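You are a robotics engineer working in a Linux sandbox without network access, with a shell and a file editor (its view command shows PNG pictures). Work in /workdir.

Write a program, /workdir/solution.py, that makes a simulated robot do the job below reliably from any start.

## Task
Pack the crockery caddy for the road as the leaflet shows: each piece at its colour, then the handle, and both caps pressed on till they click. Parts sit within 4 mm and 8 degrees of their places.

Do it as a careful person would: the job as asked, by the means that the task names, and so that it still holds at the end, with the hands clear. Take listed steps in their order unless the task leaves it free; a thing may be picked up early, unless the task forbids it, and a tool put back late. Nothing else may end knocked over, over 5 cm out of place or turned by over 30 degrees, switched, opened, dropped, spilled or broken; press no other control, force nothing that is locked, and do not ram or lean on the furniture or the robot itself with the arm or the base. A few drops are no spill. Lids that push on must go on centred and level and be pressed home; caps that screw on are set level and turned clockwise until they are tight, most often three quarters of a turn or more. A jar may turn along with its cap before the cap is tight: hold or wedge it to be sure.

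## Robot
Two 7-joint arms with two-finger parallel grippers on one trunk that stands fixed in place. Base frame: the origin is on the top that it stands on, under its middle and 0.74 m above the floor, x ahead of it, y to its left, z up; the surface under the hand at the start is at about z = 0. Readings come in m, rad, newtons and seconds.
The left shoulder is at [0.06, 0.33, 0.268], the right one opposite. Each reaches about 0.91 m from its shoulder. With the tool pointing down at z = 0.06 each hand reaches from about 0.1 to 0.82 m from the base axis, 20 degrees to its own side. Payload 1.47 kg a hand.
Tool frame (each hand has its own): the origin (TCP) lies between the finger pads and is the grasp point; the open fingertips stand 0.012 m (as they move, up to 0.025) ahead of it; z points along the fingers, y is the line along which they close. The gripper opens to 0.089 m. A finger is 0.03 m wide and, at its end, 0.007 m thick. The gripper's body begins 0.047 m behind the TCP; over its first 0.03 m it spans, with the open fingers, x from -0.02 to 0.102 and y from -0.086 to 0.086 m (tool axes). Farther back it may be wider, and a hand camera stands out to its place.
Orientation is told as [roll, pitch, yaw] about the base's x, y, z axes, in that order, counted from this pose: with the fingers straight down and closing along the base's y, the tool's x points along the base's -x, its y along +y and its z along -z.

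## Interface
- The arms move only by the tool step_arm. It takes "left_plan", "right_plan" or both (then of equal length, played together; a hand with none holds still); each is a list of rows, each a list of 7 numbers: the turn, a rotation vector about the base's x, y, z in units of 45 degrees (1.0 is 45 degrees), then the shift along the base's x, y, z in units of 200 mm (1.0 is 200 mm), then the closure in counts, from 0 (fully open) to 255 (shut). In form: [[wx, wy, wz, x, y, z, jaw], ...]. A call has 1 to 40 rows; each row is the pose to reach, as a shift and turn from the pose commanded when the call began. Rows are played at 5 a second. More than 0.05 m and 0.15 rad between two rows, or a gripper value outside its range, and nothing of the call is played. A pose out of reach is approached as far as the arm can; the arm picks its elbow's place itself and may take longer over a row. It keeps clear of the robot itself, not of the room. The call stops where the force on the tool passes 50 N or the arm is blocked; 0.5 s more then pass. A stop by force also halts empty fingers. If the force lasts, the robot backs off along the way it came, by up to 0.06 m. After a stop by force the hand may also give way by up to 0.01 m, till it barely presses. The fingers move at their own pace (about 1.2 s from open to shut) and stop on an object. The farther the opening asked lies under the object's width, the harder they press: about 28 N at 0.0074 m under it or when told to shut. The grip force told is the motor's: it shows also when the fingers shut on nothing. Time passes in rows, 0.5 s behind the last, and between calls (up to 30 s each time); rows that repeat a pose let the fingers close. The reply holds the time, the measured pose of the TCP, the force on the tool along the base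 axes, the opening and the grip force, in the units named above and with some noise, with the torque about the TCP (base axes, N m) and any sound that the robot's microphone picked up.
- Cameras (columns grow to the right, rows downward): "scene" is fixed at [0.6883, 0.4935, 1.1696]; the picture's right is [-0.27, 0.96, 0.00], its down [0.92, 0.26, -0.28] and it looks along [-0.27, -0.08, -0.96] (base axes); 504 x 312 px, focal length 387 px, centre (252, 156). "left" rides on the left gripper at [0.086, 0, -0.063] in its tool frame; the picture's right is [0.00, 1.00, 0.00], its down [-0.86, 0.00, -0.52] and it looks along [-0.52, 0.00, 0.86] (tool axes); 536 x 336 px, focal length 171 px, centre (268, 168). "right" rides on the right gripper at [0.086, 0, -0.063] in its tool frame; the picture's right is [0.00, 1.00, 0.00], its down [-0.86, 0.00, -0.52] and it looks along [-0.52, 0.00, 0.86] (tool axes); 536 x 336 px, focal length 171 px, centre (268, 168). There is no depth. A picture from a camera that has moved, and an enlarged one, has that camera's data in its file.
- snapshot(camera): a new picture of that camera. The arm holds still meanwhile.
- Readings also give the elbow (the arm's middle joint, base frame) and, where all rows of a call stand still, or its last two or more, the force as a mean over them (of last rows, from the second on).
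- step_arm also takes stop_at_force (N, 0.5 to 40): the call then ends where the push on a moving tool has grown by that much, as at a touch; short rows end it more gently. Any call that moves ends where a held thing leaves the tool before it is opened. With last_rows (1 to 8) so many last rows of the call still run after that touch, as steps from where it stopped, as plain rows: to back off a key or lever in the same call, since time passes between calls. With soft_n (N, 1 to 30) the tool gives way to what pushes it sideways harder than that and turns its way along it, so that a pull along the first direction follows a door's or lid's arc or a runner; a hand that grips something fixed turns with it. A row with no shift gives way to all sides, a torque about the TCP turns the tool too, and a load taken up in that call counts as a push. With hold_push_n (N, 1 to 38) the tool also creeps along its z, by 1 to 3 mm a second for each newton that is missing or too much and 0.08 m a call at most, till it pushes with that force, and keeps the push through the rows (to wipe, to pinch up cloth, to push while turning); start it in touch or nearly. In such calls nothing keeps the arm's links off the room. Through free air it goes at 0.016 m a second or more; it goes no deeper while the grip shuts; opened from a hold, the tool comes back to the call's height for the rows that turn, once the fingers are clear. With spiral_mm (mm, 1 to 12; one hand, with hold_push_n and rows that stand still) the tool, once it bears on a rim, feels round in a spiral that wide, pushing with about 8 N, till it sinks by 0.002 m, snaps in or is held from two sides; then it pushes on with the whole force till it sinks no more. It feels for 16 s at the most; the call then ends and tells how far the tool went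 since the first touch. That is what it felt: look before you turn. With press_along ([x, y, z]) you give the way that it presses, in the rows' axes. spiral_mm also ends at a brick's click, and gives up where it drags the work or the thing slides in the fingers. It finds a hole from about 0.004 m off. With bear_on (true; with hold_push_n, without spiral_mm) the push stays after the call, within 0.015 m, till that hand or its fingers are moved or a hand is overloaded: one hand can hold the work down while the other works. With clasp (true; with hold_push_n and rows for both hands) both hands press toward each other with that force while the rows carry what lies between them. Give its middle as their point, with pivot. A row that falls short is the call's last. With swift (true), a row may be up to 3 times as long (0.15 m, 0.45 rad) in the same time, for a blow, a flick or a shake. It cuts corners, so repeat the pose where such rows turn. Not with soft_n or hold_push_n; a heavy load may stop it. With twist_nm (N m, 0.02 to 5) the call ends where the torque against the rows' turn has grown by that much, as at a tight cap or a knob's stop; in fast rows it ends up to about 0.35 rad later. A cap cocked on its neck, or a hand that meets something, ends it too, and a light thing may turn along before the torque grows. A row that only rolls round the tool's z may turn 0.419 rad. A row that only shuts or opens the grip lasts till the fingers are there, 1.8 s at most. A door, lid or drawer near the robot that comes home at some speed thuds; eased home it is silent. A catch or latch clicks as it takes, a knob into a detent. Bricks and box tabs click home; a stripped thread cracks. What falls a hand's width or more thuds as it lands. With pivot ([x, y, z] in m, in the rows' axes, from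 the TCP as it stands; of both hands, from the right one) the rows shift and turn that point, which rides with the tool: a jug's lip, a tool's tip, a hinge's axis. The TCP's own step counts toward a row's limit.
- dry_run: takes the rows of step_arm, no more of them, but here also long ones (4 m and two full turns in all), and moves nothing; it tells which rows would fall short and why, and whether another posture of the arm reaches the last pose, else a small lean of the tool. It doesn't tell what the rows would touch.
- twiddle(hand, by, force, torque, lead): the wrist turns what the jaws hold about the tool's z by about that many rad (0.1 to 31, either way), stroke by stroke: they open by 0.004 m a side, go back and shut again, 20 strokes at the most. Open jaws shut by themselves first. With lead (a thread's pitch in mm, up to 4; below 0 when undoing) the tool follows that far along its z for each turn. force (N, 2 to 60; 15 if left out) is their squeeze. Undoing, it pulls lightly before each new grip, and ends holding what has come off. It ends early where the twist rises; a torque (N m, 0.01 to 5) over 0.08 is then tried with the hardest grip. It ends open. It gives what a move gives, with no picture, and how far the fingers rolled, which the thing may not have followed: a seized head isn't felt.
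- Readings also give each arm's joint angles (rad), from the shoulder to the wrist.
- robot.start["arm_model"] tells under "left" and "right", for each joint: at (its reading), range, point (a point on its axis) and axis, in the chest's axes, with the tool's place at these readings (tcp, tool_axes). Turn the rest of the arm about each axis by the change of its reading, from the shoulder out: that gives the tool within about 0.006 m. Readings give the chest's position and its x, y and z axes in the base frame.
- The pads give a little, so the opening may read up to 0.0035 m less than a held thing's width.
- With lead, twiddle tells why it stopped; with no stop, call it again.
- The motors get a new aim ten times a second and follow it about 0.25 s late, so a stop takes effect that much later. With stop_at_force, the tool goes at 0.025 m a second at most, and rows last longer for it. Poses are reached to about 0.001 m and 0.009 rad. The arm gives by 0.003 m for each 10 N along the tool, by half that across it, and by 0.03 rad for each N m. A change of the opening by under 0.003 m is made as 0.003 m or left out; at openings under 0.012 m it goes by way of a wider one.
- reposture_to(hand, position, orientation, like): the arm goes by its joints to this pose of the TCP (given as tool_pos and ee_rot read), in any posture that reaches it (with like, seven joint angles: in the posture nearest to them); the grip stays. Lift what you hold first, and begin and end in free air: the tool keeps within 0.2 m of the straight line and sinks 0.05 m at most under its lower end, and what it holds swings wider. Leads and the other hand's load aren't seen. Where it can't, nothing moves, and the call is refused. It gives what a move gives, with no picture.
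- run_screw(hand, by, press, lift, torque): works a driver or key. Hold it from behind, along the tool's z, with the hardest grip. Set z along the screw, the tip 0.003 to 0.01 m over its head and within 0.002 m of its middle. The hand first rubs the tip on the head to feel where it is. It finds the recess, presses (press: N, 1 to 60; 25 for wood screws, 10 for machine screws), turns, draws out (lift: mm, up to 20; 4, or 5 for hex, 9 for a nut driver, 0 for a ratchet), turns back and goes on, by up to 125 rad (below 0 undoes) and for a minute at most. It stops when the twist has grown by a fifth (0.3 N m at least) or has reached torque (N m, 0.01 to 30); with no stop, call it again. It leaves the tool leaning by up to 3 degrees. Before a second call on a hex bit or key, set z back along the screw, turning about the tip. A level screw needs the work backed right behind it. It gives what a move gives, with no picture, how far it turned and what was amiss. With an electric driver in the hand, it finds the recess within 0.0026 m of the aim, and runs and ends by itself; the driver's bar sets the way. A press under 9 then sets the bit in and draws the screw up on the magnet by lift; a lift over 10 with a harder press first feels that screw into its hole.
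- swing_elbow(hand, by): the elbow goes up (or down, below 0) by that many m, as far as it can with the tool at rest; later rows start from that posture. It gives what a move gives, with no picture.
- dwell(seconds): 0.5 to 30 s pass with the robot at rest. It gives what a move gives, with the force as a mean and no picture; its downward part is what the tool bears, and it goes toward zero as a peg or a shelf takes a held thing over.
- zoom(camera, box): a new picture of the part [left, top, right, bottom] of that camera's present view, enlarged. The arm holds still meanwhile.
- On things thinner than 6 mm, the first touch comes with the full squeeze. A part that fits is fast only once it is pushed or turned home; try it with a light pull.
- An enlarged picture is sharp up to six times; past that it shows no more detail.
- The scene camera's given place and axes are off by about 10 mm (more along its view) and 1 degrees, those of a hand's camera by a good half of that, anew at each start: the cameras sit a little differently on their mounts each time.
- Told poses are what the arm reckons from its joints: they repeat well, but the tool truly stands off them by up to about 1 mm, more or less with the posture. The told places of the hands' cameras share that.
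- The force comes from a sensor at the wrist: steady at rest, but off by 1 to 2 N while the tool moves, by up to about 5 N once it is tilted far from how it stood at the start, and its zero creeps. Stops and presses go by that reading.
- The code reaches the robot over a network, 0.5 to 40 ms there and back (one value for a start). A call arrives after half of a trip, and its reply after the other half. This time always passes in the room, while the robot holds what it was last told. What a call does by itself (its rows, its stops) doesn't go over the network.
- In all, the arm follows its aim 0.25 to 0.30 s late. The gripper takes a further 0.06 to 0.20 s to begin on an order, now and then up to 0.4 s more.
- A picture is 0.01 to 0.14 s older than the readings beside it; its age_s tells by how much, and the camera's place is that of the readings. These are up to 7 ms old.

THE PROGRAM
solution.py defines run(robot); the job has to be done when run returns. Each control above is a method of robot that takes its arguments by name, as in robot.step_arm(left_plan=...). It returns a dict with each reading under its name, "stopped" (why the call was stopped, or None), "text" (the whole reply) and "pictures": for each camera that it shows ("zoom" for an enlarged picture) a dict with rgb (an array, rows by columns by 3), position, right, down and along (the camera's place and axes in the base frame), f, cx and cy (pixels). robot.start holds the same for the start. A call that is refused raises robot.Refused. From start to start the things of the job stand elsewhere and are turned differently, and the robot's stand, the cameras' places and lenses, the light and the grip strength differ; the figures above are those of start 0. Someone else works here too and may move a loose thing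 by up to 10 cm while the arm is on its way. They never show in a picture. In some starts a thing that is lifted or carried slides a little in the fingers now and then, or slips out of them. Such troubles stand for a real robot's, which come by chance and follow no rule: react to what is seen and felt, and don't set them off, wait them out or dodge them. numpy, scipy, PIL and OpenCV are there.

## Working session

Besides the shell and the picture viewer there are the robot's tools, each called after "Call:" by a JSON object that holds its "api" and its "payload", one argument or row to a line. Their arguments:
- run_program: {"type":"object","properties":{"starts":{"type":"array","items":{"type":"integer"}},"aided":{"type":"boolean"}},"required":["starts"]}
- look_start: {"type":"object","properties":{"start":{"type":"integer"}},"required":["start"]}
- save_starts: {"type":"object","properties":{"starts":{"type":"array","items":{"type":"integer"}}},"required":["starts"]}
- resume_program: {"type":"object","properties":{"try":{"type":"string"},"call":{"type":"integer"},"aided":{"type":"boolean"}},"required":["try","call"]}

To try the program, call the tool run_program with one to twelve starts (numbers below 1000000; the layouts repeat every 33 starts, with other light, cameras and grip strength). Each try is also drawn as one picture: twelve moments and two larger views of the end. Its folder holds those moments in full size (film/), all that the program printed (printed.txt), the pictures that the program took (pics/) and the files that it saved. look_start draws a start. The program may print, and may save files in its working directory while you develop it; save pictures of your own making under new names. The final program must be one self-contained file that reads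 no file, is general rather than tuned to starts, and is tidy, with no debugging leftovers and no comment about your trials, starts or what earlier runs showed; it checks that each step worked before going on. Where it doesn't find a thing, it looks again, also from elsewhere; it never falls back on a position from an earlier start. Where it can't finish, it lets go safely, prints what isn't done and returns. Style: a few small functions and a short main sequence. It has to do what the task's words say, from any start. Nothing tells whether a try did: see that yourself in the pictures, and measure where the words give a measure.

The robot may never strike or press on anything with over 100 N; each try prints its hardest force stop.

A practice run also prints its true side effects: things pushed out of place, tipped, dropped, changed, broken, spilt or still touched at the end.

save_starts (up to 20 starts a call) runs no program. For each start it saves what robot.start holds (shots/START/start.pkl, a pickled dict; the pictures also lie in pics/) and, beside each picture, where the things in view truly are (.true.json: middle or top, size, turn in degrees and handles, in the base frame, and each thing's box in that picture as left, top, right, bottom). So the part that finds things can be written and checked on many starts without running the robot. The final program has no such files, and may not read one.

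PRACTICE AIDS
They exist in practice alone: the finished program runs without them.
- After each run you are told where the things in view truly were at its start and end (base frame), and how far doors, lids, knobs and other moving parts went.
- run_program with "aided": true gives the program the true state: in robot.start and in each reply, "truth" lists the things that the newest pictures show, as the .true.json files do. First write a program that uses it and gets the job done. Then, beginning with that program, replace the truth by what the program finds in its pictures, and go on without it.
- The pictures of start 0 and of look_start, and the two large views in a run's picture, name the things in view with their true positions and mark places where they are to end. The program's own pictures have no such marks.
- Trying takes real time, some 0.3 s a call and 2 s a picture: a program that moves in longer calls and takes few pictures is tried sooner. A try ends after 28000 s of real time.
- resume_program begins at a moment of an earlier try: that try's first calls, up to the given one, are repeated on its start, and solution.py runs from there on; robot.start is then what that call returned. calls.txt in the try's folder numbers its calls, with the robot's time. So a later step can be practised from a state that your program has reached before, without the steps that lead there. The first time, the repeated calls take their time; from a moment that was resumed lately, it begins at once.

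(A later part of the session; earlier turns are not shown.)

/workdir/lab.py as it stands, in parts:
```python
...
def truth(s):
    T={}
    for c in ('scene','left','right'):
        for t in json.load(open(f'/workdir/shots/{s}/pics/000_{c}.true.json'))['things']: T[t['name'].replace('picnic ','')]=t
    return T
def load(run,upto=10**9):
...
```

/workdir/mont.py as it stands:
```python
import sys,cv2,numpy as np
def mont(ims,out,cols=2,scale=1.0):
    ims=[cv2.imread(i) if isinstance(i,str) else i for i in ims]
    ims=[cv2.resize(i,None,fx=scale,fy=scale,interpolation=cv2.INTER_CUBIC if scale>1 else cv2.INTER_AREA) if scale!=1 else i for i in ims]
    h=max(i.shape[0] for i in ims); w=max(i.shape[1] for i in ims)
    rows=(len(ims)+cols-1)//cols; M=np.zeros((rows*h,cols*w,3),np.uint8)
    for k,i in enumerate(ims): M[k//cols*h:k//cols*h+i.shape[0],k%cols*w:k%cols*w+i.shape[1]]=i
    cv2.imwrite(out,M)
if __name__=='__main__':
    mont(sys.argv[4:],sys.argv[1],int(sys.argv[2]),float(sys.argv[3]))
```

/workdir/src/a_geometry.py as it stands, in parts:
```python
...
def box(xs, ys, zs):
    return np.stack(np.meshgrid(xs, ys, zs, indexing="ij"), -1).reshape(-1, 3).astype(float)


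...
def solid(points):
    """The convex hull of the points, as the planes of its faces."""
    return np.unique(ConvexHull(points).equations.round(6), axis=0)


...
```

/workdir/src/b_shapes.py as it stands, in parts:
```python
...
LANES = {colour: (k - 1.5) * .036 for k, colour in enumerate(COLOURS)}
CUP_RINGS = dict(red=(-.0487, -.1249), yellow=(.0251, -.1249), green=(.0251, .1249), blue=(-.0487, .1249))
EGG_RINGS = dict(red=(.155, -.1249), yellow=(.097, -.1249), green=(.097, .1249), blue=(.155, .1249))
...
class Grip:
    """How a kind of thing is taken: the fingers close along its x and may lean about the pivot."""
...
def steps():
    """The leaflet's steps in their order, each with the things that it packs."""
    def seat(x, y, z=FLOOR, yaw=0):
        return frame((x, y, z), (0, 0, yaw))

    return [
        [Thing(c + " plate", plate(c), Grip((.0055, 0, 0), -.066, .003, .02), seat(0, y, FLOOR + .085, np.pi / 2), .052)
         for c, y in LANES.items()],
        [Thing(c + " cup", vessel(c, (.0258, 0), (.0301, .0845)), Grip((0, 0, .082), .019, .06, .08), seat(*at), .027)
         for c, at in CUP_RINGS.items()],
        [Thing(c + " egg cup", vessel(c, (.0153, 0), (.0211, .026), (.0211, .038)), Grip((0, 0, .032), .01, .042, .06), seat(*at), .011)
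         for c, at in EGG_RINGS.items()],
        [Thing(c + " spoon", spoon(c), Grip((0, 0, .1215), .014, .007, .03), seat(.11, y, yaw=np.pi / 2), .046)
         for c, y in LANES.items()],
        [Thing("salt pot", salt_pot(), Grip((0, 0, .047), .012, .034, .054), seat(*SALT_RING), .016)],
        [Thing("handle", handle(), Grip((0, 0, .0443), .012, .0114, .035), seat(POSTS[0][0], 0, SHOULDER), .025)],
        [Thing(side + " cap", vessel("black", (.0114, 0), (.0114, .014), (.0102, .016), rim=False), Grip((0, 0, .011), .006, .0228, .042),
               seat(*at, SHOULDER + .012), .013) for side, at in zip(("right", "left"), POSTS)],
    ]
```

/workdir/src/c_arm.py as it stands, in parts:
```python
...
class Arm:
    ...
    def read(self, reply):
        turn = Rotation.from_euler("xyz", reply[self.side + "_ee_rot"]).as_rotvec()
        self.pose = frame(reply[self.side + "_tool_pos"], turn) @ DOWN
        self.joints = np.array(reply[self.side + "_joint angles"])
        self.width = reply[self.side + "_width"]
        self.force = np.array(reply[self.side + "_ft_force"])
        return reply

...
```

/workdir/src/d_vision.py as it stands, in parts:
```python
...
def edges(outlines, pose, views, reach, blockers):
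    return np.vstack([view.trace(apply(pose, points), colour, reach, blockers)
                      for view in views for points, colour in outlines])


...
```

```bash
cd /workdir && cat src/d_vision.py lab.py t.py t3.py t4.py showlog.py
```

```text
# ---------------------------------------------------------------- seeing

TABLE_COLOUR = np.array([205, 175, 140.])
TINTS = dict(red=(1, -1, 0), yellow=(0, 1, -1), green=(-1, 1, 0), blue=(-1, 0, 1), wood=(1, 0, -1),
             white=(.4, .4, .4), black=(-.4, -.4, -.4))
TESTS = dict(red=lambda r, g, b: r > 1.6 * g,
             yellow=lambda r, g, b: (b < .52 * g) & (g > .66 * r) & (g < r),
             green=lambda r, g, b: (g > 1.2 * r) & (g > 1.2 * b),
             blue=lambda r, g, b: (b > 1.3 * r) & (b > 1.1 * g),
             wood=lambda r, g, b: (r > 1.3 * g) & (r < 1.7 * g) & (b < .7 * g),
             black=lambda r, g, b: r + g + b < 270,
             grey=lambda r, g, b: (b > .76 * r) & (b < 1.2 * r) & (r > 70),
             white=lambda r, g, b: b > 175,
             paper=lambda r, g, b: (b > .76 * r) & (g > 125))
TABLE = (-.1, -.4, .62, 1.0)        # where things are looked for: least x and y, most x and y
CELL = .003
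STANDING = (.03, .03, 1e-5, 1e-5, 1e-5, .5)     # how far a fit may shift and turn a pose
COARSE = (.012, .008, .005, .003, .002, .0015)  # how far from an outline its edge is sought, step by step
FINE = COARSE[2:]


class View:
    """A picture from a hand's camera, with the fingers blanked out."""

    def __init__(self, picture, arm):
        self.arm, self.tool, self.width = arm, arm.pose, arm.width
        self.told = frame(picture["position"], Rotation.from_matrix(
            np.transpose([picture["right"], picture["down"], picture["along"]])).as_rotvec())
        self.focal, self.centre = picture["f"], np.array([picture["cx"], picture["cy"]]) - .5
        self.raw = cv2.GaussianBlur(picture["rgb"].astype(np.float32), (0, 0), .7)
        self.develop()

    def develop(self):
        self.image = self.raw * self.arm.gain
        for far, near in hand_blocks(self.width)[:3]:
            corners = apply(self.tool, np.r_[far, near])
            shape = np.vstack([self.project(corners + d)[0] for d in box(*[(-.001, .001)] * 3)])
            cv2.fillConvexPoly(self.image, cv2.convexHull(shape.astype(np.int32)), (np.nan,) * 3)

    @property
    def pose(self):
        return self.told @ self.arm.mount

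    def project(self, points):
        local = apply(inv(self.pose), points)
        return self.focal * local[:, :2] / np.maximum(local[:, 2:], .005) + self.centre, local[:, 2]

    def from_above(self, image, z, area):
        """The image as it falls on the level z: rows along x, columns along y, NaN where it doesn't."""
        lens = np.array([[self.focal, 0, self.centre[0]], [0, self.focal, self.centre[1]], [0, 0, 1]])
        level = np.array([[0, CELL, area[0]], [CELL, 0, area[1]], [0, 0, z], [0, 0, 1]])
        warp = lens @ inv(self.pose)[:3] @ level
        rows, columns = round((area[2] - area[0]) / CELL), round((area[3] - area[1]) / CELL)
        result = cv2.warpPerspective(image, warp, (columns, rows), flags=cv2.INTER_LINEAR | cv2.WARP_INVERSE_MAP,
                                     borderValue=(np.nan,) * 3)
        result[warp[2, 0] * np.arange(columns) + warp[2, 1] * np.arange(rows)[:, None] + warp[2, 2] < .02] = np.nan
        return result

    def trace(self, points, colour, reach, blockers):
        """Seeks the edge of a convex feature along its outline.

        Gives a row for each spot in sight: the spot, the outline's normal there, how far along it
        the edge lies (NaN if there is none) and the size of a pixel."""
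        pixels, depth = self.project(points)
        size = np.array(self.image.shape[1::-1])
        if depth.min() < .01 or (pixels.max(0) < 0).any() or (pixels.min(0) > size).any():
            return np.empty((0, 8))
        first = cv2.convexHull(pixels.astype(np.float32), returnPoints=False)[:, 0]
        second = np.roll(first, -1)
        sides = pixels[second] - pixels[first]
        ends = np.r_[0, np.cumsum(norm(sides, axis=1) + 1e-9)]
        count = int(np.clip(ends[-1] / 5, 8, 80))
        side, part = np.divmod(np.interp((np.arange(count) + .5) / count * ends[-1], ends, np.arange(len(ends))), 1)
        side = side.astype(int)
        spots = points[first[side]] + part[:, None] * (points[second[side]] - points[first[side]])
        normals = sides[side] @ [[0, -1], [1, 0]] / np.diff(ends)[side, None]
        pixels, depth = self.project(spots)

        span = np.maximum(reach * self.focal / depth, 2.5)
        across = np.linspace(-1, 1, 2 * int(min(40, span.max() * 1.5)) + 1)

        def sample(shift):
            at = (pixels[:, None] + (np.outer(span, across) + shift)[..., None] * normals[:, None]).astype(np.float32)
            return cv2.remap(self.image, at, None, cv2.INTER_LINEAR, borderValue=(np.nan,) * 3)

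        inside = sample(-1)
        step = inside - sample(1)
        strength = step @ np.float32(TINTS[colour]) if colour in TINTS else .6 * norm(step, axis=2)
        left, middle, right = strength[:, :-2], strength[:, 1:-1], strength[:, 2:]
        peaks = np.where((middle >= left) & (middle > right) & (middle > 5), np.sqrt(abs(middle)), 0)
        for other in COLOURS:
            if colour in COLOURS and colour != other:
                peaks[TESTS[other](*cv2.split(inside[:, 1:-1]))] = 0
        best = np.arange(count), np.argmax(peaks * (1 - .6 * across[1:-1] ** 2), 1)
        fraction = .5 * (left - right)[best] / np.minimum((left - 2 * middle + right)[best], -1e-6)
        found = np.where(peaks[best] > 0, span * (across[best[1] + 1] + fraction * (across[1] - across[0])), np.nan)

        pixel = depth / self.focal
        slant = ((pixels - self.centre) * normals).sum(1) / self.focal
        rows = np.c_[spots, np.c_[normals, -slant] @ self.pose[:3, :3].T, found * pixel, pixel]
        rows = rows[np.isfinite(strength[:, len(across) // 2])]
        return rows[~hidden(blockers, self.pose[:3, 3], rows[:, :3])]


def balance(arm, views):
    """Sets the camera's gains so that the table has its usual colour."""
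    table = np.vstack([view.from_above(view.image, 0, (.1, -.2, .5, .8))[::4, ::4].reshape(-1, 3) for view in views])
    table = table[table.sum(1) > np.nanmedian(table.sum(1))]
    arm.gain = np.float32(arm.gain * TABLE_COLOUR / np.median(table, 0))
    for view in views:
        view.develop()


def candidates(shape, views, attitudes, area, count, blockers=()):
    """The free poses at which the colours in the pictures speak most for the shape."""
    border = int(max(norm(points, axis=1).max() for points, _, _ in shape.marks) / CELL) + 2
    wider = np.add(area, np.array([-1, -1, 1, 1]) * border * CELL)
    masks, layers = {}, {}

    def layer(colour, z):
        if colour not in masks:
            masks[colour] = [TESTS[colour](*cv2.split(view.image)) + 0 * view.image[..., 0] for view in views]
        if (colour, z) not in layers:
            seen = np.array([view.from_above(mask, z, wider) for view, mask in zip(views, masks[colour])])
            layers[colour, z] = np.nansum(seen, 0) / (np.isfinite(seen).sum(0) + np.float32(.5))
        return layers[colour, z]

    votes = []
    for attitude in attitudes:
        vote = 0
        for points, colour, weight in shape.marks:
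            for x, y, z in np.rint(apply(attitude, points) / CELL).astype(int):
                vote = vote + weight / len(points) * layer(colour, z * CELL)[border + x:x - border, border + y:y - border]
        votes.append(vote)
    which, vote = np.argmax(votes, 0), np.max(votes, 0)
    poses = []
    while len(poses) < count and vote.max() > .1:
        i, j = np.unravel_index(vote.argmax(), vote.shape)
        pose = frame((area[0] + i * CELL, area[1] + j * CELL, 0)) @ attitudes[which[i, j]]
        if all(gap(planes, apply(pose, shape.middle)) > .003 for planes in blockers):
            poses.append(pose)
        vote[max(i - 6, 0):i + 7, max(j - 6, 0):j + 7] = 0
    return poses


def edges(outlines, pose, views, reach, blockers):
    return np.vstack([view.trace(apply(pose, points), colour, reach, blockers)
                      for view in views for points, colour in outlines])


def fit(outlines, pose, views, blockers=(), slack=STANDING, reaches=COARSE, arm=None):
    """Moves the pose until the outlines lie on edges; with an arm, its camera's mount as well.

    Gives the pose and the share of the outlines in sight that the pictures bear out."""
    slack = np.r_[slack, np.full(6 * bool(arm), .02)]
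    total = np.zeros(len(slack))
    for reach in reaches:
        rates, misses = [], []
        for view in views:
            rows = edges(outlines, pose, [view], reach, blockers)
            rows = rows[np.isfinite(rows[:, 6])]
            spots, normals, eye = rows[:, :3], rows[:, 3:6], view.pose
            columns = [normals, np.cross(spots - pose[:3, 3], normals)]
            if arm:
                columns += [-normals @ eye[:3, :3], -np.cross(spots - eye[:3, 3], normals) @ eye[:3, :3]]
            rates.append(np.hstack(columns))
            misses.append(rows[:, 6:])
        rates, (miss, pixel) = np.vstack(rates), np.vstack(misses).T
        noise, step = np.hypot(pixel, .0005), np.zeros(len(slack))
        for scale in (reach, reach / 2, reach / 4, reach / 6, reach / 6):
            weight = 1 / noise ** 2 / (1 + ((miss - rates @ step) / np.maximum(scale, pixel / 2)) ** 2)
            step = np.linalg.solve(rates.T * weight @ rates + np.diag(slack ** -2), rates.T @ (weight * miss) - total / slack ** 2)
        pose, total = moved(pose, step[:3], step[3:6]), total + step
        if arm:
            arm.mount = arm.mount @ frame(step[6:9], step[9:])
    return pose, support(outlines, pose, views, blockers)


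def support(outlines, pose, views, blockers=(), tolerance=.001):
    miss, pixel = edges(outlines, pose, views, 3 * tolerance, blockers)[:, 6:].T
    return np.nansum(np.exp(-(miss / np.hypot(.7 * pixel, tolerance)) ** 2)) / (len(miss) + 10)

import pickle,types,json,time,glob,sys,os
import numpy as np
exec(''.join(open(f).read() for f in sorted(glob.glob('/workdir/src/[a-f]_*.py'))))
from mont import mont
np.set_printoptions(precision=4,suppress=True,linewidth=200)
def truth(s):
    T={}
    for c in ('scene','left','right'):
        for t in json.load(open(f'/workdir/shots/{s}/pics/000_{c}.true.json'))['things']: T[t['name'].replace('picnic ','')]=t
    return T
def load(run,upto=10**9):
    L=pickle.load(open(run+'/log.pkl','rb')); robot=types.SimpleNamespace(start=L[0][2])
    A={s:Arm(robot,s) for s in('left','right')}; V={}
    for i,l in enumerate(L[:upto]):
        if 'left_tool_pos' in l[2]:
            for a in A.values(): a.read(l[2])
        if l[0] in('snapshot','zoom') and l[1]['camera']!='scene' and 'pictures' in l[2]:
            p=list(l[2]['pictures'].values())[0]; V[i]=View(p,A[l[1]['camera']]); V[i].id=i; V[i].rgb=p['rgb']
    return L,A,V
def draw(v,items,raw=False):
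    I=(v.rgb if raw else np.nan_to_num(v.image,nan=90).clip(0,255).astype(np.uint8))[...,::-1].copy()
    for outl,pose in items:
        for X,_ in outl:
            uv,d=v.project(apply(pose,X))
            if d.min()>.01: cv2.polylines(I,[np.clip(cv2.convexHull(uv.astype(np.float32))*16,-1e6,1e6).astype(np.int32)],True,(255,0,255),1,cv2.LINE_AA,4)
    cv2.putText(I,str(getattr(v,'id','')),(3,16),0,.55,(0,255,255))
    return I
def yaw(T): return np.degrees(np.arctan2(T[1,0],T[0,0]))
from lab import *
def find(shape,views,blockers,att,area=TABLE,count=4,slack=STANDING,reaches=COARSE):
    cs=candidates(shape,views,att,area,count,blockers)
    fs=[fit(shape.outlines,c,views,blockers,slack,reaches) for c in cs]
    return sorted(fs,key=lambda f:-f[1])
YAWS=spin('z',np.arange(36)*np.pi/18)
for s in map(int,sys.argv[1:]):
    L,A,V=load(f'runs/006_start{s}'); C=Thing('caddy',caddy()); T=truth(s)
    for side,a in A.items():
        vs=[v for v in V.values() if v.arm is a]; t=time.time()
        balance(a,vs)
        c=candidates(C.shape,[v for v in vs if v.focal<200],YAWS,TABLE,1)[0]
        C.pose,sup=fit(C.shape.outlines,c,vs,reaches=(.02,.015)+COARSE,arm=a); [v.develop() for v in vs]
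    print('start',s,C.pose[:2,3],round(sup,2))
    views=list(V.values()); wide=[v for v in views if v.focal<200]; known=[C]
    S=steps(); things=[Thing('leaflet',leaflet()),Thing('stand',stand())]+[t for g in S for t in g][:-1]
    for th in things:
        t=time.time(); n=th.name
        att=YAWS if n in('leaflet','stand','handle') else lifted(YAWS[:18],.089) if 'plate' in n else np.eye(4)[None]
        sh=th.shape
        if 'spoon' in n: sh=Shape(sh.outlines[:1],sh.solids,sh.marks)
        fs=find(sh,wide,[p for k in known for p in k.solids()],att,slack=(.03,.03,.001,.1,.1,.5) if 'plate' in n else STANDING,reaches=(.03,.02)+COARSE if n=='leaflet' else COARSE)
        if not fs: print(n,'none'); continue
        th.pose=fs[0][0]; known.append(th)
        if 'cap' in n: known.append(Thing('left cap',th.shape,pose=fs[1][0]))
        e=(th.pose[:2,3]-T[n]['centre'][:2])*1000 if n in T else th.pose[:2,3]
        if n not in T or np.abs(e).max()>1.5 or fs[0][1]<.4: print('  %-14s'%n,e.round(3 if n not in T else 1),round(yaw(th.pose)),T.get(n,{}).get('yaw') if 'plate' in n else '',[round(float(f[1]),2) for f in fs if f is fs[0] or norm(f[0][:2,3]-fs[0][0][:2,3])>.005],'%.1fs'%(time.time()-t))
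    pickle.dump({k.name:k.pose for k in known},open(f'v/world{s}.pkl','wb'))
    mont([draw(v,[(k.shape.outlines,k.pose) for k in known]) for v in wide[1:]],'v/a.png',4,.9)
from lab import *
for s in map(int,sys.argv[1:]):
    robot=types.SimpleNamespace(start=pickle.load(open(f'shots/{s}/start.pkl','rb'))); arms=[Arm(robot,'left'),Arm(robot,'right')]
    W=pickle.load(open(f'v/world{s}.pkl','rb')); T=truth(s); S=steps(); parts=[t for g in S for t in g]
    for t in parts:
        t.pose=W[t.name]
        if 'spoon' in t.name: t.pose=frame(t.pose[:3,3],(0,0,np.radians(T[t.name]['yaw'])))
    fixed=[Thing(n,f(),pose=W[n]) for n,f in(('caddy',caddy),('leaflet',leaflet),('stand',stand))]
    c=np.mean([t.pose[:3,3] for t in S[0]],0); fixed.append(Thing('rack',RACK,pose=frame((c[0],c[1],0),(0,0,np.radians(yaw(S[0][0].pose))))))
    print('start',s)
    for t in parts:
        t0=time.time(); goal=W['caddy']@t.seat
        p=plan_move(arms,t,goal,ROOM+[x for k in fixed+parts if k is not t for x in k.solids()])
        tl=np.degrees(np.arcsin(p.grasp[2,0])); 
        def ty(T): return round(np.degrees(np.arctan2(-T[0,1],T[1,1])))
        if p.cost>6: print('  %-14s'%t.name,t.pose[:2,3].round(2),'%.1f'%p.cost,p.arm.side,'tilt %d'%-tl,'yaw',ty(t.pose@p.grasp),ty(p.goal@p.grasp),'j3',p.over_thing[2].round(1),p.over_goal[2].round(1),'%.1fs'%(time.time()-t0))
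        if p.cost>99 and os.environ.get('D'):
            named=[(k.name+str(i),x) for k in fixed+parts if k is not t for i,x in enumerate(k.solids())]+[('room%d'%i,x) for i,x in enumerate(ROOM)]+[('foot',arms[0].foot)]
            for what,pose,op in(('take',t.pose,t.grip.opening),('put',goal,t.grip.width+.008)):
                C=list(approach_costs(arms,t,pose,op,[x for n,x in named[:-1]]))[0][0]; print('    ',what,C.min(1).round(1))
                if not np.isfinite(C).any():
                    for tools in (pose@grasps(t))[::2]:
                        g=np.array([gap(x,apply(tools,hand_points(op))).min(1) for n,x in named]); j=g.min(0).argmax(); print('       ',j,named[g[:,j].argmin()][0],g[:,j].min().round(4),end=';')
                    print()
        t.pose=goal
from lab import *
S=steps(); a,b=S[0][:2]; a.pose=a.seat; b.pose=b.seat
tools=(b.pose@grasps(b)).reshape(-1,4,4)
print(tools[10])
for rise,w in[(0,.011),(.05,.011),(0,.003)]:
    P=apply(lifted(tools,rise),hand_points(w))
    print([gap(x,P).min(1)[8:13].round(4) for x in a.solids()], crowding(a.solids(),P,.001,.006)[8:13])
robot=types.SimpleNamespace(start=pickle.load(open(f'shots/0/start.pkl','rb'))); arm=Arm(robot,'left')
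print(a.solids()[0])
import pickle,sys
from mont import mont
L=pickle.load(open(sys.argv[1]+'/log.pkl','rb'))
g=lambda i:list(L[i][2]['pictures'].values())[0]['rgb'][...,::-1].copy()
import cv2
ims=[]
for i in map(int,sys.argv[4:]):
    I=g(i); cv2.putText(I,str(i),(3,16),0,0.55,(0,255,255),1); ims.append(I)
mont(ims,'/workdir/v/a.png',int(sys.argv[2]),float(sys.argv[3]))
```

```bash
cd /workdir && python t4.py; python t3.py 0 4; ls runs
```

```text
[[ 1.     -0.      0.      0.    ]
 [-0.     -1.      0.     -0.0125]
 [ 0.      0.     -1.      0.182 ]
 [ 0.      0.      0.      1.    ]]
[array([0.0108, 0.0108, 0.0105, 0.0105, 0.0108]), array([0.0115, 0.0115, 0.0115, 0.0115, 0.0115])] [0.3692 0.3692 0.3807 0.3807 0.3692]
[array([0.0301, 0.0301, 0.03  , 0.03  , 0.0301]), array([0.0205, 0.0205, 0.0205, 0.0205, 0.0205])] [0.0466 0.0466 0.0467 0.0467 0.0466]
[array([0.0125, 0.0125, 0.0125, 0.0125, 0.0125]), array([0.0155, 0.0155, 0.0155, 0.0155, 0.0155])] [0.2363 0.2363 0.2363 0.2363 0.2363]
[[-0.     -1.      0.     -0.05  ]
 [ 0.9808 -0.     -0.1951 -0.0665]
 [ 0.9808 -0.      0.1951 -0.1022]
 [ 0.8315 -0.     -0.5556 -0.0335]
 [ 0.8315 -0.      0.5556 -0.1352]
 [ 0.5556 -0.     -0.8315 -0.0083]
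 [ 0.5556 -0.      0.8315 -0.1604]
 [ 0.1951 -0.     -0.9808  0.0054]
 [ 0.1951 -0.      0.9808 -0.1741]
 [-0.1951  0.     -0.9808  0.0054]
 [-0.1951  0.      0.9808 -0.1741]
 [-0.5556  0.     -0.8315 -0.0083]
 [-0.5556  0.      0.8315 -0.1604]
 [-0.8315  0.     -0.5556 -0.0335]
 [-0.8315  0.      0.5556 -0.1352]
 [-0.9808  0.     -0.1951 -0.0665]
 [-0.9808  0.      0.1951 -0.1022]
 [ 0.      1.      0.      0.047 ]]
start 0
  red plate      [0.36 0.05] inf left tilt 48 yaw -173 -180 j3 0.0 0.0 0.2s
  yellow plate   [ 0.37 -0.02] inf left tilt 48 yaw -173 -180 j3 0.0 0.0 0.2s
  green plate    [0.35 0.09] inf left tilt 48 yaw -173 -180 j3 -0.8 0.0 0.2s
  blue plate     [0.36 0.01] inf left tilt 48 yaw -173 -180 j3 0.4 0.0 0.2s
  blue cup       [0.31 0.66] inf left tilt 48 yaw 103 90 j3 0.0 0.0 0.7s
  red spoon      [0.14 0.42] inf left tilt 48 yaw 142 -180 j3 0.0 -0.8 0.2s
  yellow spoon   [0.5  0.58] inf left tilt 48 yaw 75 -180 j3 0.0 0.0 0.1s
  green spoon    [0.38 0.71] inf left tilt 48 yaw -92 -180 j3 0.0 0.0 0.1s
  blue spoon     [0.5  0.64] inf left tilt 48 yaw -137 -180 j3 0.0 0.0 0.1s
  salt pot       [0.26 0.73] 8.4 left tilt -48 yaw -169 -15 j3 0.0 -1.2 0.9s
  handle         [0.5  0.31] 7.8 left tilt 38 yaw -99 90 j3 0.0 -0.4 0.4s
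  right cap      [0.54 0.52] 10.6 left tilt 9 yaw -127 90 j3 0.0 -0.4 0.9s
  left cap       [0.49 0.49] 13.6 left tilt 0 yaw 177 -90 j3 0.4 0.4 1.1s
start 4
  red plate      [ 0.25 -0.01] inf left tilt 48 yaw 171 176 j3 0.0 0.0 0.2s
  yellow plate   [ 0.24 -0.08] inf left tilt 48 yaw 170 176 j3 0.0 0.0 0.2s
  green plate    [0.26 0.02] inf left tilt 48 yaw 171 176 j3 -0.8 0.0 0.2s
  blue plate     [ 0.25 -0.04] inf left tilt 48 yaw 171 176 j3 -0.4 0.0 0.2s
  yellow cup     [0.46 0.69] 6.9 left tilt 29 yaw -86 146 j3 0.0 0.8 0.9s
  blue cup       [0.19 0.59] 8.6 left tilt 48 yaw -18 -49 j3 0.0 0.4 0.8s
  green egg cup  [0.45 0.03] 6.8 left tilt 29 yaw 95 -154 j3 -0.4 0.0 1.8s
  blue egg cup   [0.46 0.16] 6.5 left tilt 19 yaw 168 -154 j3 -1.2 0.8 2.4s
  yellow spoon   [0.46 0.58] inf left tilt 48 yaw -174 176 j3 0.0 0.0 0.1s
  green spoon    [0.   0.49] inf left tilt 48 yaw 84 176 j3 0.0 0.0 0.1s
  blue spoon     [0.28 0.8 ] inf left tilt 48 yaw 149 176 j3 0.0 0.0 0.1s
  salt pot       [0.12 0.72] 9.0 left tilt -48 yaw -35 -19 j3 0.0 -1.2 0.8s
  right cap      [0.46 0.54] 9.1 left tilt 0 yaw -178 86 j3 0.0 -0.4 0.9s
  left cap       [0.44 0.44] inf left tilt 48 yaw 86 86 j3 0.0 0.0 0.8s
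002_start2
003_start2
004_start16
005_start2
006_start0
006_start1
006_start11
006_start3
006_start4
006_start5
006_start7
006_start9
```

View /workdir/start0/pics/000_scene.png

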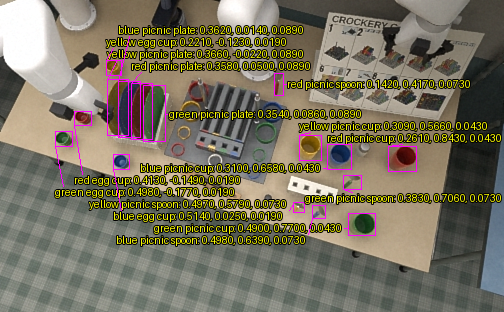

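View /workdir/start0/pics/000_right.png

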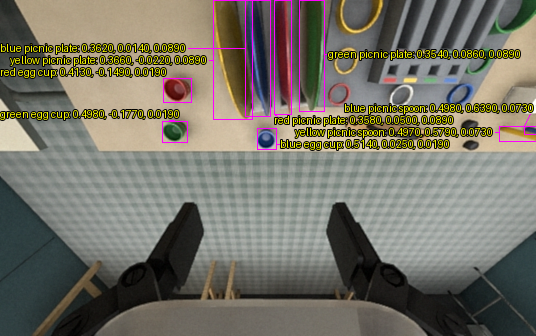

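```bash
cd /workdir && D=1 python t3.py 0 2>&1 | head -60
```

```text
start 0
  red plate      [0.36 0.05] inf left tilt 48 yaw -173 -180 j3 0.0 0.0 0.3s
     take [inf inf inf inf inf inf inf inf inf inf inf]
        1 blue plate0 0.0082;        0 blue plate0 0.0081;        0 green plate0 0.0081;        1 green plate0 0.0081;        1 blue plate0 0.0081;        0 blue plate0 0.0082;
     put [0.  0.1 0.2 0.9 4.9 inf 5.9 2.2 1.1 2.3 1.6]
  yellow plate   [ 0.37 -0.02] inf left tilt 48 yaw -173 -180 j3 0.0 0.0 0.2s
     take [1.5 1.4 1.3 1.3 1.3 1.4 1.3 1.3 1.3 1.4 1.5]
     put [inf inf inf inf inf inf inf inf inf inf inf]
        0 red plate0 0.0097;        0 red plate0 0.0105;        0 red plate0 0.0108;        0 red plate0 0.0108;        1 red plate0 0.0105;        1 red plate0 0.0097;
  green plate    [0.35 0.09] inf left tilt 48 yaw -173 -180 j3 -0.8 0.0 0.2s
     take [2.  1.9 1.9 1.9 1.8 2.  1.8 2.  2.1 2.2 2.5]
     put [inf inf inf inf inf inf inf inf inf inf inf]
        0 yellow plate0 0.0097;        0 yellow plate0 0.0105;        0 yellow plate0 0.0108;        1 yellow plate0 0.0108;        1 yellow plate0 0.0105;        1 yellow plate0 0.0097;
  blue plate     [0.36 0.01] inf left tilt 48 yaw -173 -180 j3 0.4 0.0 0.2s
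     take [1.1 0.7 0.6 0.7 0.8 1.  0.8 0.7 0.8 0.9 1.1]
     put [inf inf inf inf inf inf inf inf inf inf inf]
        0 green plate0 0.0097;        0 green plate0 0.0105;        0 caddy14 0.0045;        1 caddy14 0.0045;        1 green plate0 0.0105;        1 green plate0 0.0097;
  blue cup       [0.31 0.66] inf left tilt 48 yaw 103 90 j3 0.0 0.0 0.7s
     take [1.  0.8 0.7 0.8 0.9 1.4 1.  0.8 0.8 0.8 0.9]
     put [inf inf inf inf inf inf inf inf inf inf inf]
        13 green cup0 -0.0021;        12 green cup0 -0.0026;        15 red spoon1 0.003;        6 blue plate1 -0.0011;        0 green cup0 -0.0026;        1 green cup0 -0.0021;
  red spoon      [0.14 0.42] inf left tilt 48 yaw 142 -180 j3 0.0 -0.8 0.2s
     take [inf inf inf inf inf inf inf inf inf inf inf]
        0 green plate1 -0.0054;        1 leaflet0 -0.0032;        0 blue plate0 0.0009;        1 foot 0.0015;        1 foot 0.0039;        0 leaflet0 0.001;
     put [1.8 1.9 1.8 1.8 2.  2.7 3.1 3.1 inf 3.4 3.2]
  yellow spoon   [0.5  0.58] inf left tilt 48 yaw 75 -180 j3 0.0 0.0 0.1s
     take [2.2 1.7 1.8 1.8 1.7 1.8 1.7 1.8 1.8 1.7 2.2]
     put [inf inf inf inf inf inf inf inf inf inf inf]
        0 red spoon1 -0.0003;        0 red spoon1 0.0006;        1 red spoon1 -0.0;        0 red spoon1 -0.0;        0 red spoon1 0.0006;        1 red spoon1 -0.0003;
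  green spoon    [0.38 0.71] inf left tilt 48 yaw -92 -180 j3 0.0 0.0 0.1s
     take [0.9 0.8 0.7 0.8 0.9 1.1 0.9 0.8 0.7 0.8 0.9]
     put [inf inf inf inf inf inf inf inf inf inf inf]
        0 yellow spoon1 -0.0003;        0 yellow spoon1 0.0006;        0 yellow spoon1 -0.0;        0 yellow spoon1 -0.0;        0 yellow spoon1 0.0006;        1 yellow spoon1 -0.0003;
  blue spoon     [0.5  0.64] inf left tilt 48 yaw -137 -180 j3 0.0 0.0 0.1s
     take [inf 1.5 1.8 inf 1.3 1.1 1.1 0.9 0.8 1.5 inf]
     put [inf inf inf inf inf inf inf inf inf inf inf]
        0 green spoon1 -0.0003;        0 green spoon1 0.0006;        0 green spoon1 -0.0;        0 green spoon1 -0.0;        0 green spoon1 0.0006;        1 green spoon1 -0.0003;
  salt pot       [0.26 0.73] 8.4 left tilt -48 yaw -169 -15 j3 0.0 -1.2 0.9s
  handle         [0.5  0.31] 7.8 left tilt 38 yaw -99 90 j3 0.0 -0.4 0.4s
  right cap      [0.54 0.52] 10.6 left tilt 9 yaw -127 90 j3 0.0 -0.4 0.9s
  left cap       [0.49 0.49] 13.6 left tilt 0 yaw 177 -90 j3 0.4 0.4 1.0s
```

```bash
cd /workdir && python showlog.py runs/006_start0 2 1.5 5 10 && ls runs/006_start0 runs/006_start0/film; ls v
```

```text
runs/006_start0:
calls.txt
film
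film.png
log.pkl
pics
printed.txt
solution.py

runs/006_start0/film:
00_0s.png
01_9s.png
02_9s.png
03_14s.png
04_19s.png
05_24s.png
06_24s.png
07_30s.png
08_36s.png
09_38s.png
10_38s.png
11_38s.png
a.png
b.png
c.png
d.png
sc0.png
sc12.png
sc16.png
sc4.png
sc8.png
world0.pkl
world1.pkl
world11.pkl
world3.pkl
world4.pkl
world5.pkl
world7.pkl
world9.pkl
```

```bash
cd /workdir && python - <<'E'
import re
p='src/a_geometry.py'; s=open(p).read()
s=s.replace('''    """The convex hull of the points, as the planes of its faces."""
    return np.unique(ConvexHull(points).equations.round(6), axis=0)
''','''    """The convex hull of the points, as planes: its faces and bevels on its edges."""
    bevels = np.delete(box(*[(-1, 0, 1)] * 3), 13, 0)
    normals = np.r_[ConvexHull(points).equations[:, :3], bevels / norm(bevels, axis=1, keepdims=True)]
    normals = np.unique(normals.round(6), axis=0)
    return np.c_[normals, -(points @ normals.T).max(0)]
''')
open(p,'w').write(s)
p='src/b_shapes.py'; s=open(p).read()
s=s.replace("Grip((0, 0, .1215), .014, .007, .03)","Grip((0, 0, .1215), .007, .007, .03)").replace("Grip((0, 0, .082), .019, .06, .08)","Grip((0, 0, .082), .013, .06, .08)")
s=s.replace('CUP_RINGS = dict(red=(-.0487, -.1249), yellow=(.0251, -.1249), green=(.0251, .1249), blue=(-.0487, .1249))','CUP_RINGS = dict(red=(-.0487, -.1249), blue=(-.0487, .1249), yellow=(.0251, -.1249), green=(.0251, .1249))')
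open(p,'w').write(s)
E
python t3.py 0 1 3 4 5 7 9 11
```

```text
start 0
  red spoon      [0.14 0.42] inf left tilt 48 yaw 142 -180 j3 0.0 0.0 0.2s
  left cap       [0.49 0.49] 6.6 left tilt 9 yaw 177 -120 j3 0.0 0.4 1.2s
start 1
  blue cup       [0.41 0.8 ] 6.0 left tilt 19 yaw -47 -105 j3 0.0 0.0 1.1s
  right cap      [0.41 0.5 ] 6.2 left tilt -9 yaw 89 -90 j3 0.0 -0.4 1.2s
  left cap       [0.49 0.43] 6.6 left tilt 9 yaw -180 -120 j3 0.0 0.4 1.3s
start 3
  left cap       [0.53 0.41] 6.4 left tilt 9 yaw 179 -120 j3 0.0 0.4 1.1s
start 4
  green spoon    [0.   0.49] 6.6 left tilt -9 yaw 84 176 j3 0.4 -0.4 0.2s
  left cap       [0.44 0.44] 11.0 left tilt 9 yaw -154 -124 j3 0.0 0.4 0.9s
start 5
  green cup      [0.33 0.64] inf left tilt 48 yaw 90 90 j3 0.0 0.0 1.4s
  left cap       [0.4  0.51] 7.6 left tilt 9 yaw -104 -120 j3 0.0 0.4 1.1s
start 7
  left cap       [0.52 0.43] 7.8 left tilt 9 yaw 178 -90 j3 0.0 0.4 1.2s
start 9
  right cap      [0.51 0.47] 7.9 left tilt 9 yaw -170 90 j3 0.0 -0.4 1.5s
  left cap       [0.44 0.5 ] 7.6 left tilt 0 yaw -92 -90 j3 0.0 0.4 1.2s
start 11
  green cup      [0.12 0.44] 6.4 left tilt 38 yaw -112 -150 j3 0.0 0.0 1.3s
  left cap       [0.5  0.61] 6.5 left tilt 9 yaw -179 -120 j3 0.0 0.4 0.9s
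```

```bash
cd /workdir && python - <<'E'
from lab import *
for s in range(20):
    T=truth(s)
    print(s,' | '.join('%s %.2f %.2f%s'%(n.replace(' egg cup','E').replace(' spoon','S').replace(' cup','C'),*t['centre'][:2],(' y%d'%t['yaw']) if 'spoon' in n else '') for n,t in T.items() if t['centre'][0]<.2), len(T))
E
```

```text
0 redS 0.14 0.42 y52 16
1 yellowS 0.20 0.51 y169 16
2 yellowS 0.14 0.47 y-42 16
3 greenS 0.19 0.56 y111 16
4 redE 0.03 0.11 | greenS 0.00 0.49 y-6 | blueC 0.19 0.59 16
5 red plate 0.17 0.01 | yellow plate 0.19 -0.06 | green plate 0.15 0.04 | blue plate 0.17 -0.03 16
6 redC 0.18 0.62 16
7 yellowS 0.15 0.52 y40 | blueC 0.17 0.74 16
8 redS 0.18 0.50 y149 16
9 red plate 0.19 -0.02 | yellow plate 0.17 -0.09 | green plate 0.19 0.01 | blue plate 0.18 -0.06 16
10 greenC 0.20 0.51 16
11 yellow plate 0.17 -0.07 | blue plate 0.19 -0.04 16
12 red plate 0.20 0.03 | redE 0.18 -0.13 | green plate 0.19 0.07 16
13 red plate 0.19 -0.02 | redS 0.18 0.67 y-161 | yellow plate 0.14 -0.08 | greenS 0.16 0.59 y174 | blue plate 0.17 -0.05 | blueS 0.17 0.72 y-139 16
14 redC 0.18 0.56 | yellowC 0.18 0.65 | green plate 0.20 0.07 16
15 redS 0.19 0.52 y167 | greenC 0.20 0.69 16
16  16
17 redC 0.19 0.75 | greenC 0.19 0.54 16
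18  16
19 green plate 0.19 0.02 | greenS 0.16 0.53 y-168 16
```

```bash
cd /workdir && python - <<'E'
import pickle
L=pickle.load(open('runs/006_start0/log.pkl','rb'))
for i,l in enumerate(L[:9]):
    print(i,l[0],{k:(v if not k.endswith('plan') else len(v)) for k,v in l[1].items()})
    print('    ',[k for k in l[2] if not k.startswith(('left','right'))], l[2].get('text','')[:600].replace('\n',' / ') if i in(1,3,6) else '')
L=pickle.load(open('runs/004_start16/log.pkl','rb'))
seen=set()
for i,l in enumerate(L):
    if l[0]=='zoom':
        p=l[2]['pictures']['zoom']; b=l[1]['box']; k=(b[2]-b[0],b[3]-b[1])
        if k not in seen: seen.add(k); print(b,p['rgb'].shape,p['f'])
E
cat shots/0/pics/000_scene.true.json | head -c 900
```

```text
0 start {}
     ['stopped', 'text', 'clock', 'chest position', 'chest axes', 'pictures', 'arm_model'] 
1 step_arm {'left_plan': 3}
     ['stopped', 'text', 'clock', 'chest position', 'chest axes', 'pictures'] clock: 1.2 / left_tool_pos: [0.0683, 0.7303, 0.3706] / left_ee_rot: [0.004, 0.002, 0.0] / left_ft_force: [0.0, 0.0, -0.1] / left_wrist_torque: [-0.01, 0.0, 0.0] / left_width: 0.0888 / left_gripper_force: 0.0 / left_joint angles: [-1.482, -0.257, -0.058, 1.901, -0.016, 1.496, 1.606] / left_elbow: [0.0552, 0.3069, 0.565] / right_tool_pos: [0.4621, 0.0271, 0.3206] / right_ee_rot: [0.0, 0.0, 0.001] / right_ft_force: [0.0, 0.0, 0.0] / right_wrist_torque: [0.0, -0.01, 0.0] / right_width: 0.0888 / right_gripper_force: 0.0 / right_joint angles: [0.606, 0.208, 0.14, 1.52, -0.03, 1.415, -2.396] / right_elbow: [0.147, -0.261, 0.544] / le
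2 step_arm {'right_plan': 3}
     ['stopped', 'text', 'clock', 'chest position', 'chest axes', 'pictures'] 
3 reposture_to {'hand': 'left', 'position': [0.33000000000000024, 0.7, 0.3600000000000002], 'orientation': [-4.440892098500626e-16, 0.0, -1.9000000000000004], 'like': [-0.9402935488011488, -0.06464145324204769, 0.0, 1.7350418188451788, -8.25689394802249e-05, 1.4710064692965312, 0.3012354059050071]}
     ['stopped', 'text', 'clock', 'chest position', 'chest axes', 'pictures'] clock: 4.7 / left_tool_pos: [0.3303, 0.7, 0.3603] / left_ee_rot: [-0.006, 0.002, -1.899] / left_ft_force: [0.0, 0.0, 0.0] / left_wrist_torque: [0.0, 0.0, 0.0] / left_width: 0.0888 / left_gripper_force: 0.1 / left_joint angles: [-1.056, -0.065, 0.113, 1.735, 0.002, 1.471, 0.3] / left_elbow: [0.0821, 0.3561, 0.5642] / right_tool_pos: [0.4619, 0.0265, 0.3696] / right_ee_rot: [0.0, 0.0, 0.0] / right_ft_force: [0.1, 0.1, 0.0] / right_wrist_torque: [-0.02, 0.01, 0.0] / right_width: 0.0888 / right_gripper_force: 0.1 / right_joint angles: [0.606, 0.234, 0.147, 1.346, -0.035, 1.566, -2.395] / right_elbow: [0.1532, -0.256, 0.541] / ches
4 reposture_to {'hand': 'right', 'position': [0.36, -0.12000000000000002, 0.27999999999999986], 'orientation': [-4.440892098500626e-16, 0.09999999999999964, -2.899999999999999], 'like': [0.6328148913577178, -0.45498160041600383, 0.0, 2.3501782853092954, -0.04170087674187371, 1.154260272926587, 0.4063754977649783]}
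     ['stopped', 'text', 'clock', 'chest position', 'chest axes', 'pictures'] 
5 snapshot {'camera': 'right'}
     ['stopped', 'text', 'taken', 'pictures'] 
6 zoom {'camera': 'right', 'box': [20, 0, 288, 168]}
     ['stopped', 'text', '2.00 times; it has an f, cx and cy of its own', 'pictures'] 2.00 times; it has an f, cx and cy of its own
7 zoom {'camera': 'right', 'box': [248, 0, 516, 168]}
     ['stopped', 'text', '2.00 times; it has an f, cx and cy of its own', 'pictures'] 
8 zoom {'camera': 'right', 'box': [134, 110, 402, 278]}
     ['stopped', 'text', '2.00 times; it has an f, cx and cy of its own', 'pictures'] 
[50.229723621084815, 55.433157230307046, 315.4928815158217, 219.64368354609653] (312, 504, 3) 767.3
[69.37273042121927, 8.903406220657573, 337.3727304212193, 176.9034062206576] (336, 536, 3) 341.7
[180.48017370540384, 61.71503300430254, 333.62303084826095, 157.71503300430254] (336, 536, 3) 598.1
[121.64379098589855, 94.47869203071303, 274.7866481287557, 190.47869203071303] (336, 536, 3) 597.8
[63.8200729204314, 33.22105182156095, 216.96293006328852, 129.22105182156093] (336, 536, 3) 597.8
[174.63166812070568, 67.3412243699792, 327.7745252635628, 163.34122436997922] (336, 536, 3) 597.8
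[247.8801833648917, 86.94528084582663, 515.8801833648918, 254.94528084582663] (336, 536, 3) 341.7
[240.40277350359233, 75.42795158138422, 329.73610683692567, 131.4279515813842] (336, 536, 3) 1025.2
[220.894734540889, 157.13440201489743, 328.094734540889, 224.33440201489742] (336, 536, 3) 854.4
[229.03209420319052, 201.60000000000002, 443.4320942031905, 336.0] (336, 536, 3) 427.2
[83.75856297099983, 113.80276709447904, 173.09189630433315, 169.80276709447904] (336, 536, 3) 1025.2
[0.0, 109.45882747955383, 134.0, 193.45882747955383] (336, 536, 3) 683.5
[138.5199836234683, 82.64519554525606, 317.18665029013493, 194.64519554525606] (336, 536, 3) 512.5
[124.06559594829298, 173.46221244909287, 231.26559594829297, 240.66221244909286] (336, 536, 3) 854.4
[317.33003310537885, 141.06452416470378, 429.33003310537885, 210.3978574980371] (312, 504, 3) 1817.5
[335.19012156685585, 133.11810085475182, 419.19012156685585, 185.11810085475182] (312, 504, 3) 2423.4
[257.9343403496929, 172.55584929309939, 383.9343403496929, 250.55584929309939] (312, 504, 3) 1615.6
[27.04893744790209, 115.85176393856761, 228.64893744790209, 240.65176393856763] (312, 504, 3) 1009.7
[382.7079125576872, 100.49674644234766, 466.7079125576872, 152.49674644234767] (312, 504, 3) 2423.4
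[189.75955765898348, 164.91407916503746, 279.0928909923168, 220.91407916503746] (336, 536, 3) 1025.2
[279.16180904199604, 164.57053548789392, 368.4951423753294, 220.57053548789392] (336, 536, 3) 1025.2
{"time_s": 0.0, "things": [{"name": "red picnic plate", "centre": [0.358, 0.05, 0.089], "size": [0.17, 0.17, 0.014], "yaw": 97.0, "tilt": 86, "foot_top_z": [0.003, 0.174], "box": [131, 83, 152, 139]}, {"name": "red picnic cup", "centre": [0.261, 0.843, 0.043], "size": [0.06, 0.058, 0.085], "yaw": -100.0, "tilt": 0, "foot_top_z": [0.0, 0.085], "box": [388, 146, 416, 171]}, {"name": "red egg cup", "centre": [0.413, -0.149, 0.019], "size": [0.042, 0.042, 0.038], "yaw": 158.0, "tilt": 0, "foot_top_z": [0.0, 0.038], "box": [74, 111, 91, 125]}, {"name": "red picnic spoon", "centre": [0.142, 0.417, 0.073], "size": [0.012, 0.032, 0.146], "yaw": 52.0, "tilt": 0, "foot_top_z": [0.0, 0.146], "box": [274, 73, 283, 95]}, {"name": "yellow picnic plate", "centre": [0.366, -0.022, 0.089], "size": [0.17, 0.17, 0.014], "yaw": 97.0, "tilt": 86, "foot_top_z": [0.003, 0.174], "box": [107, 79, 128, 135]}, {"n
```

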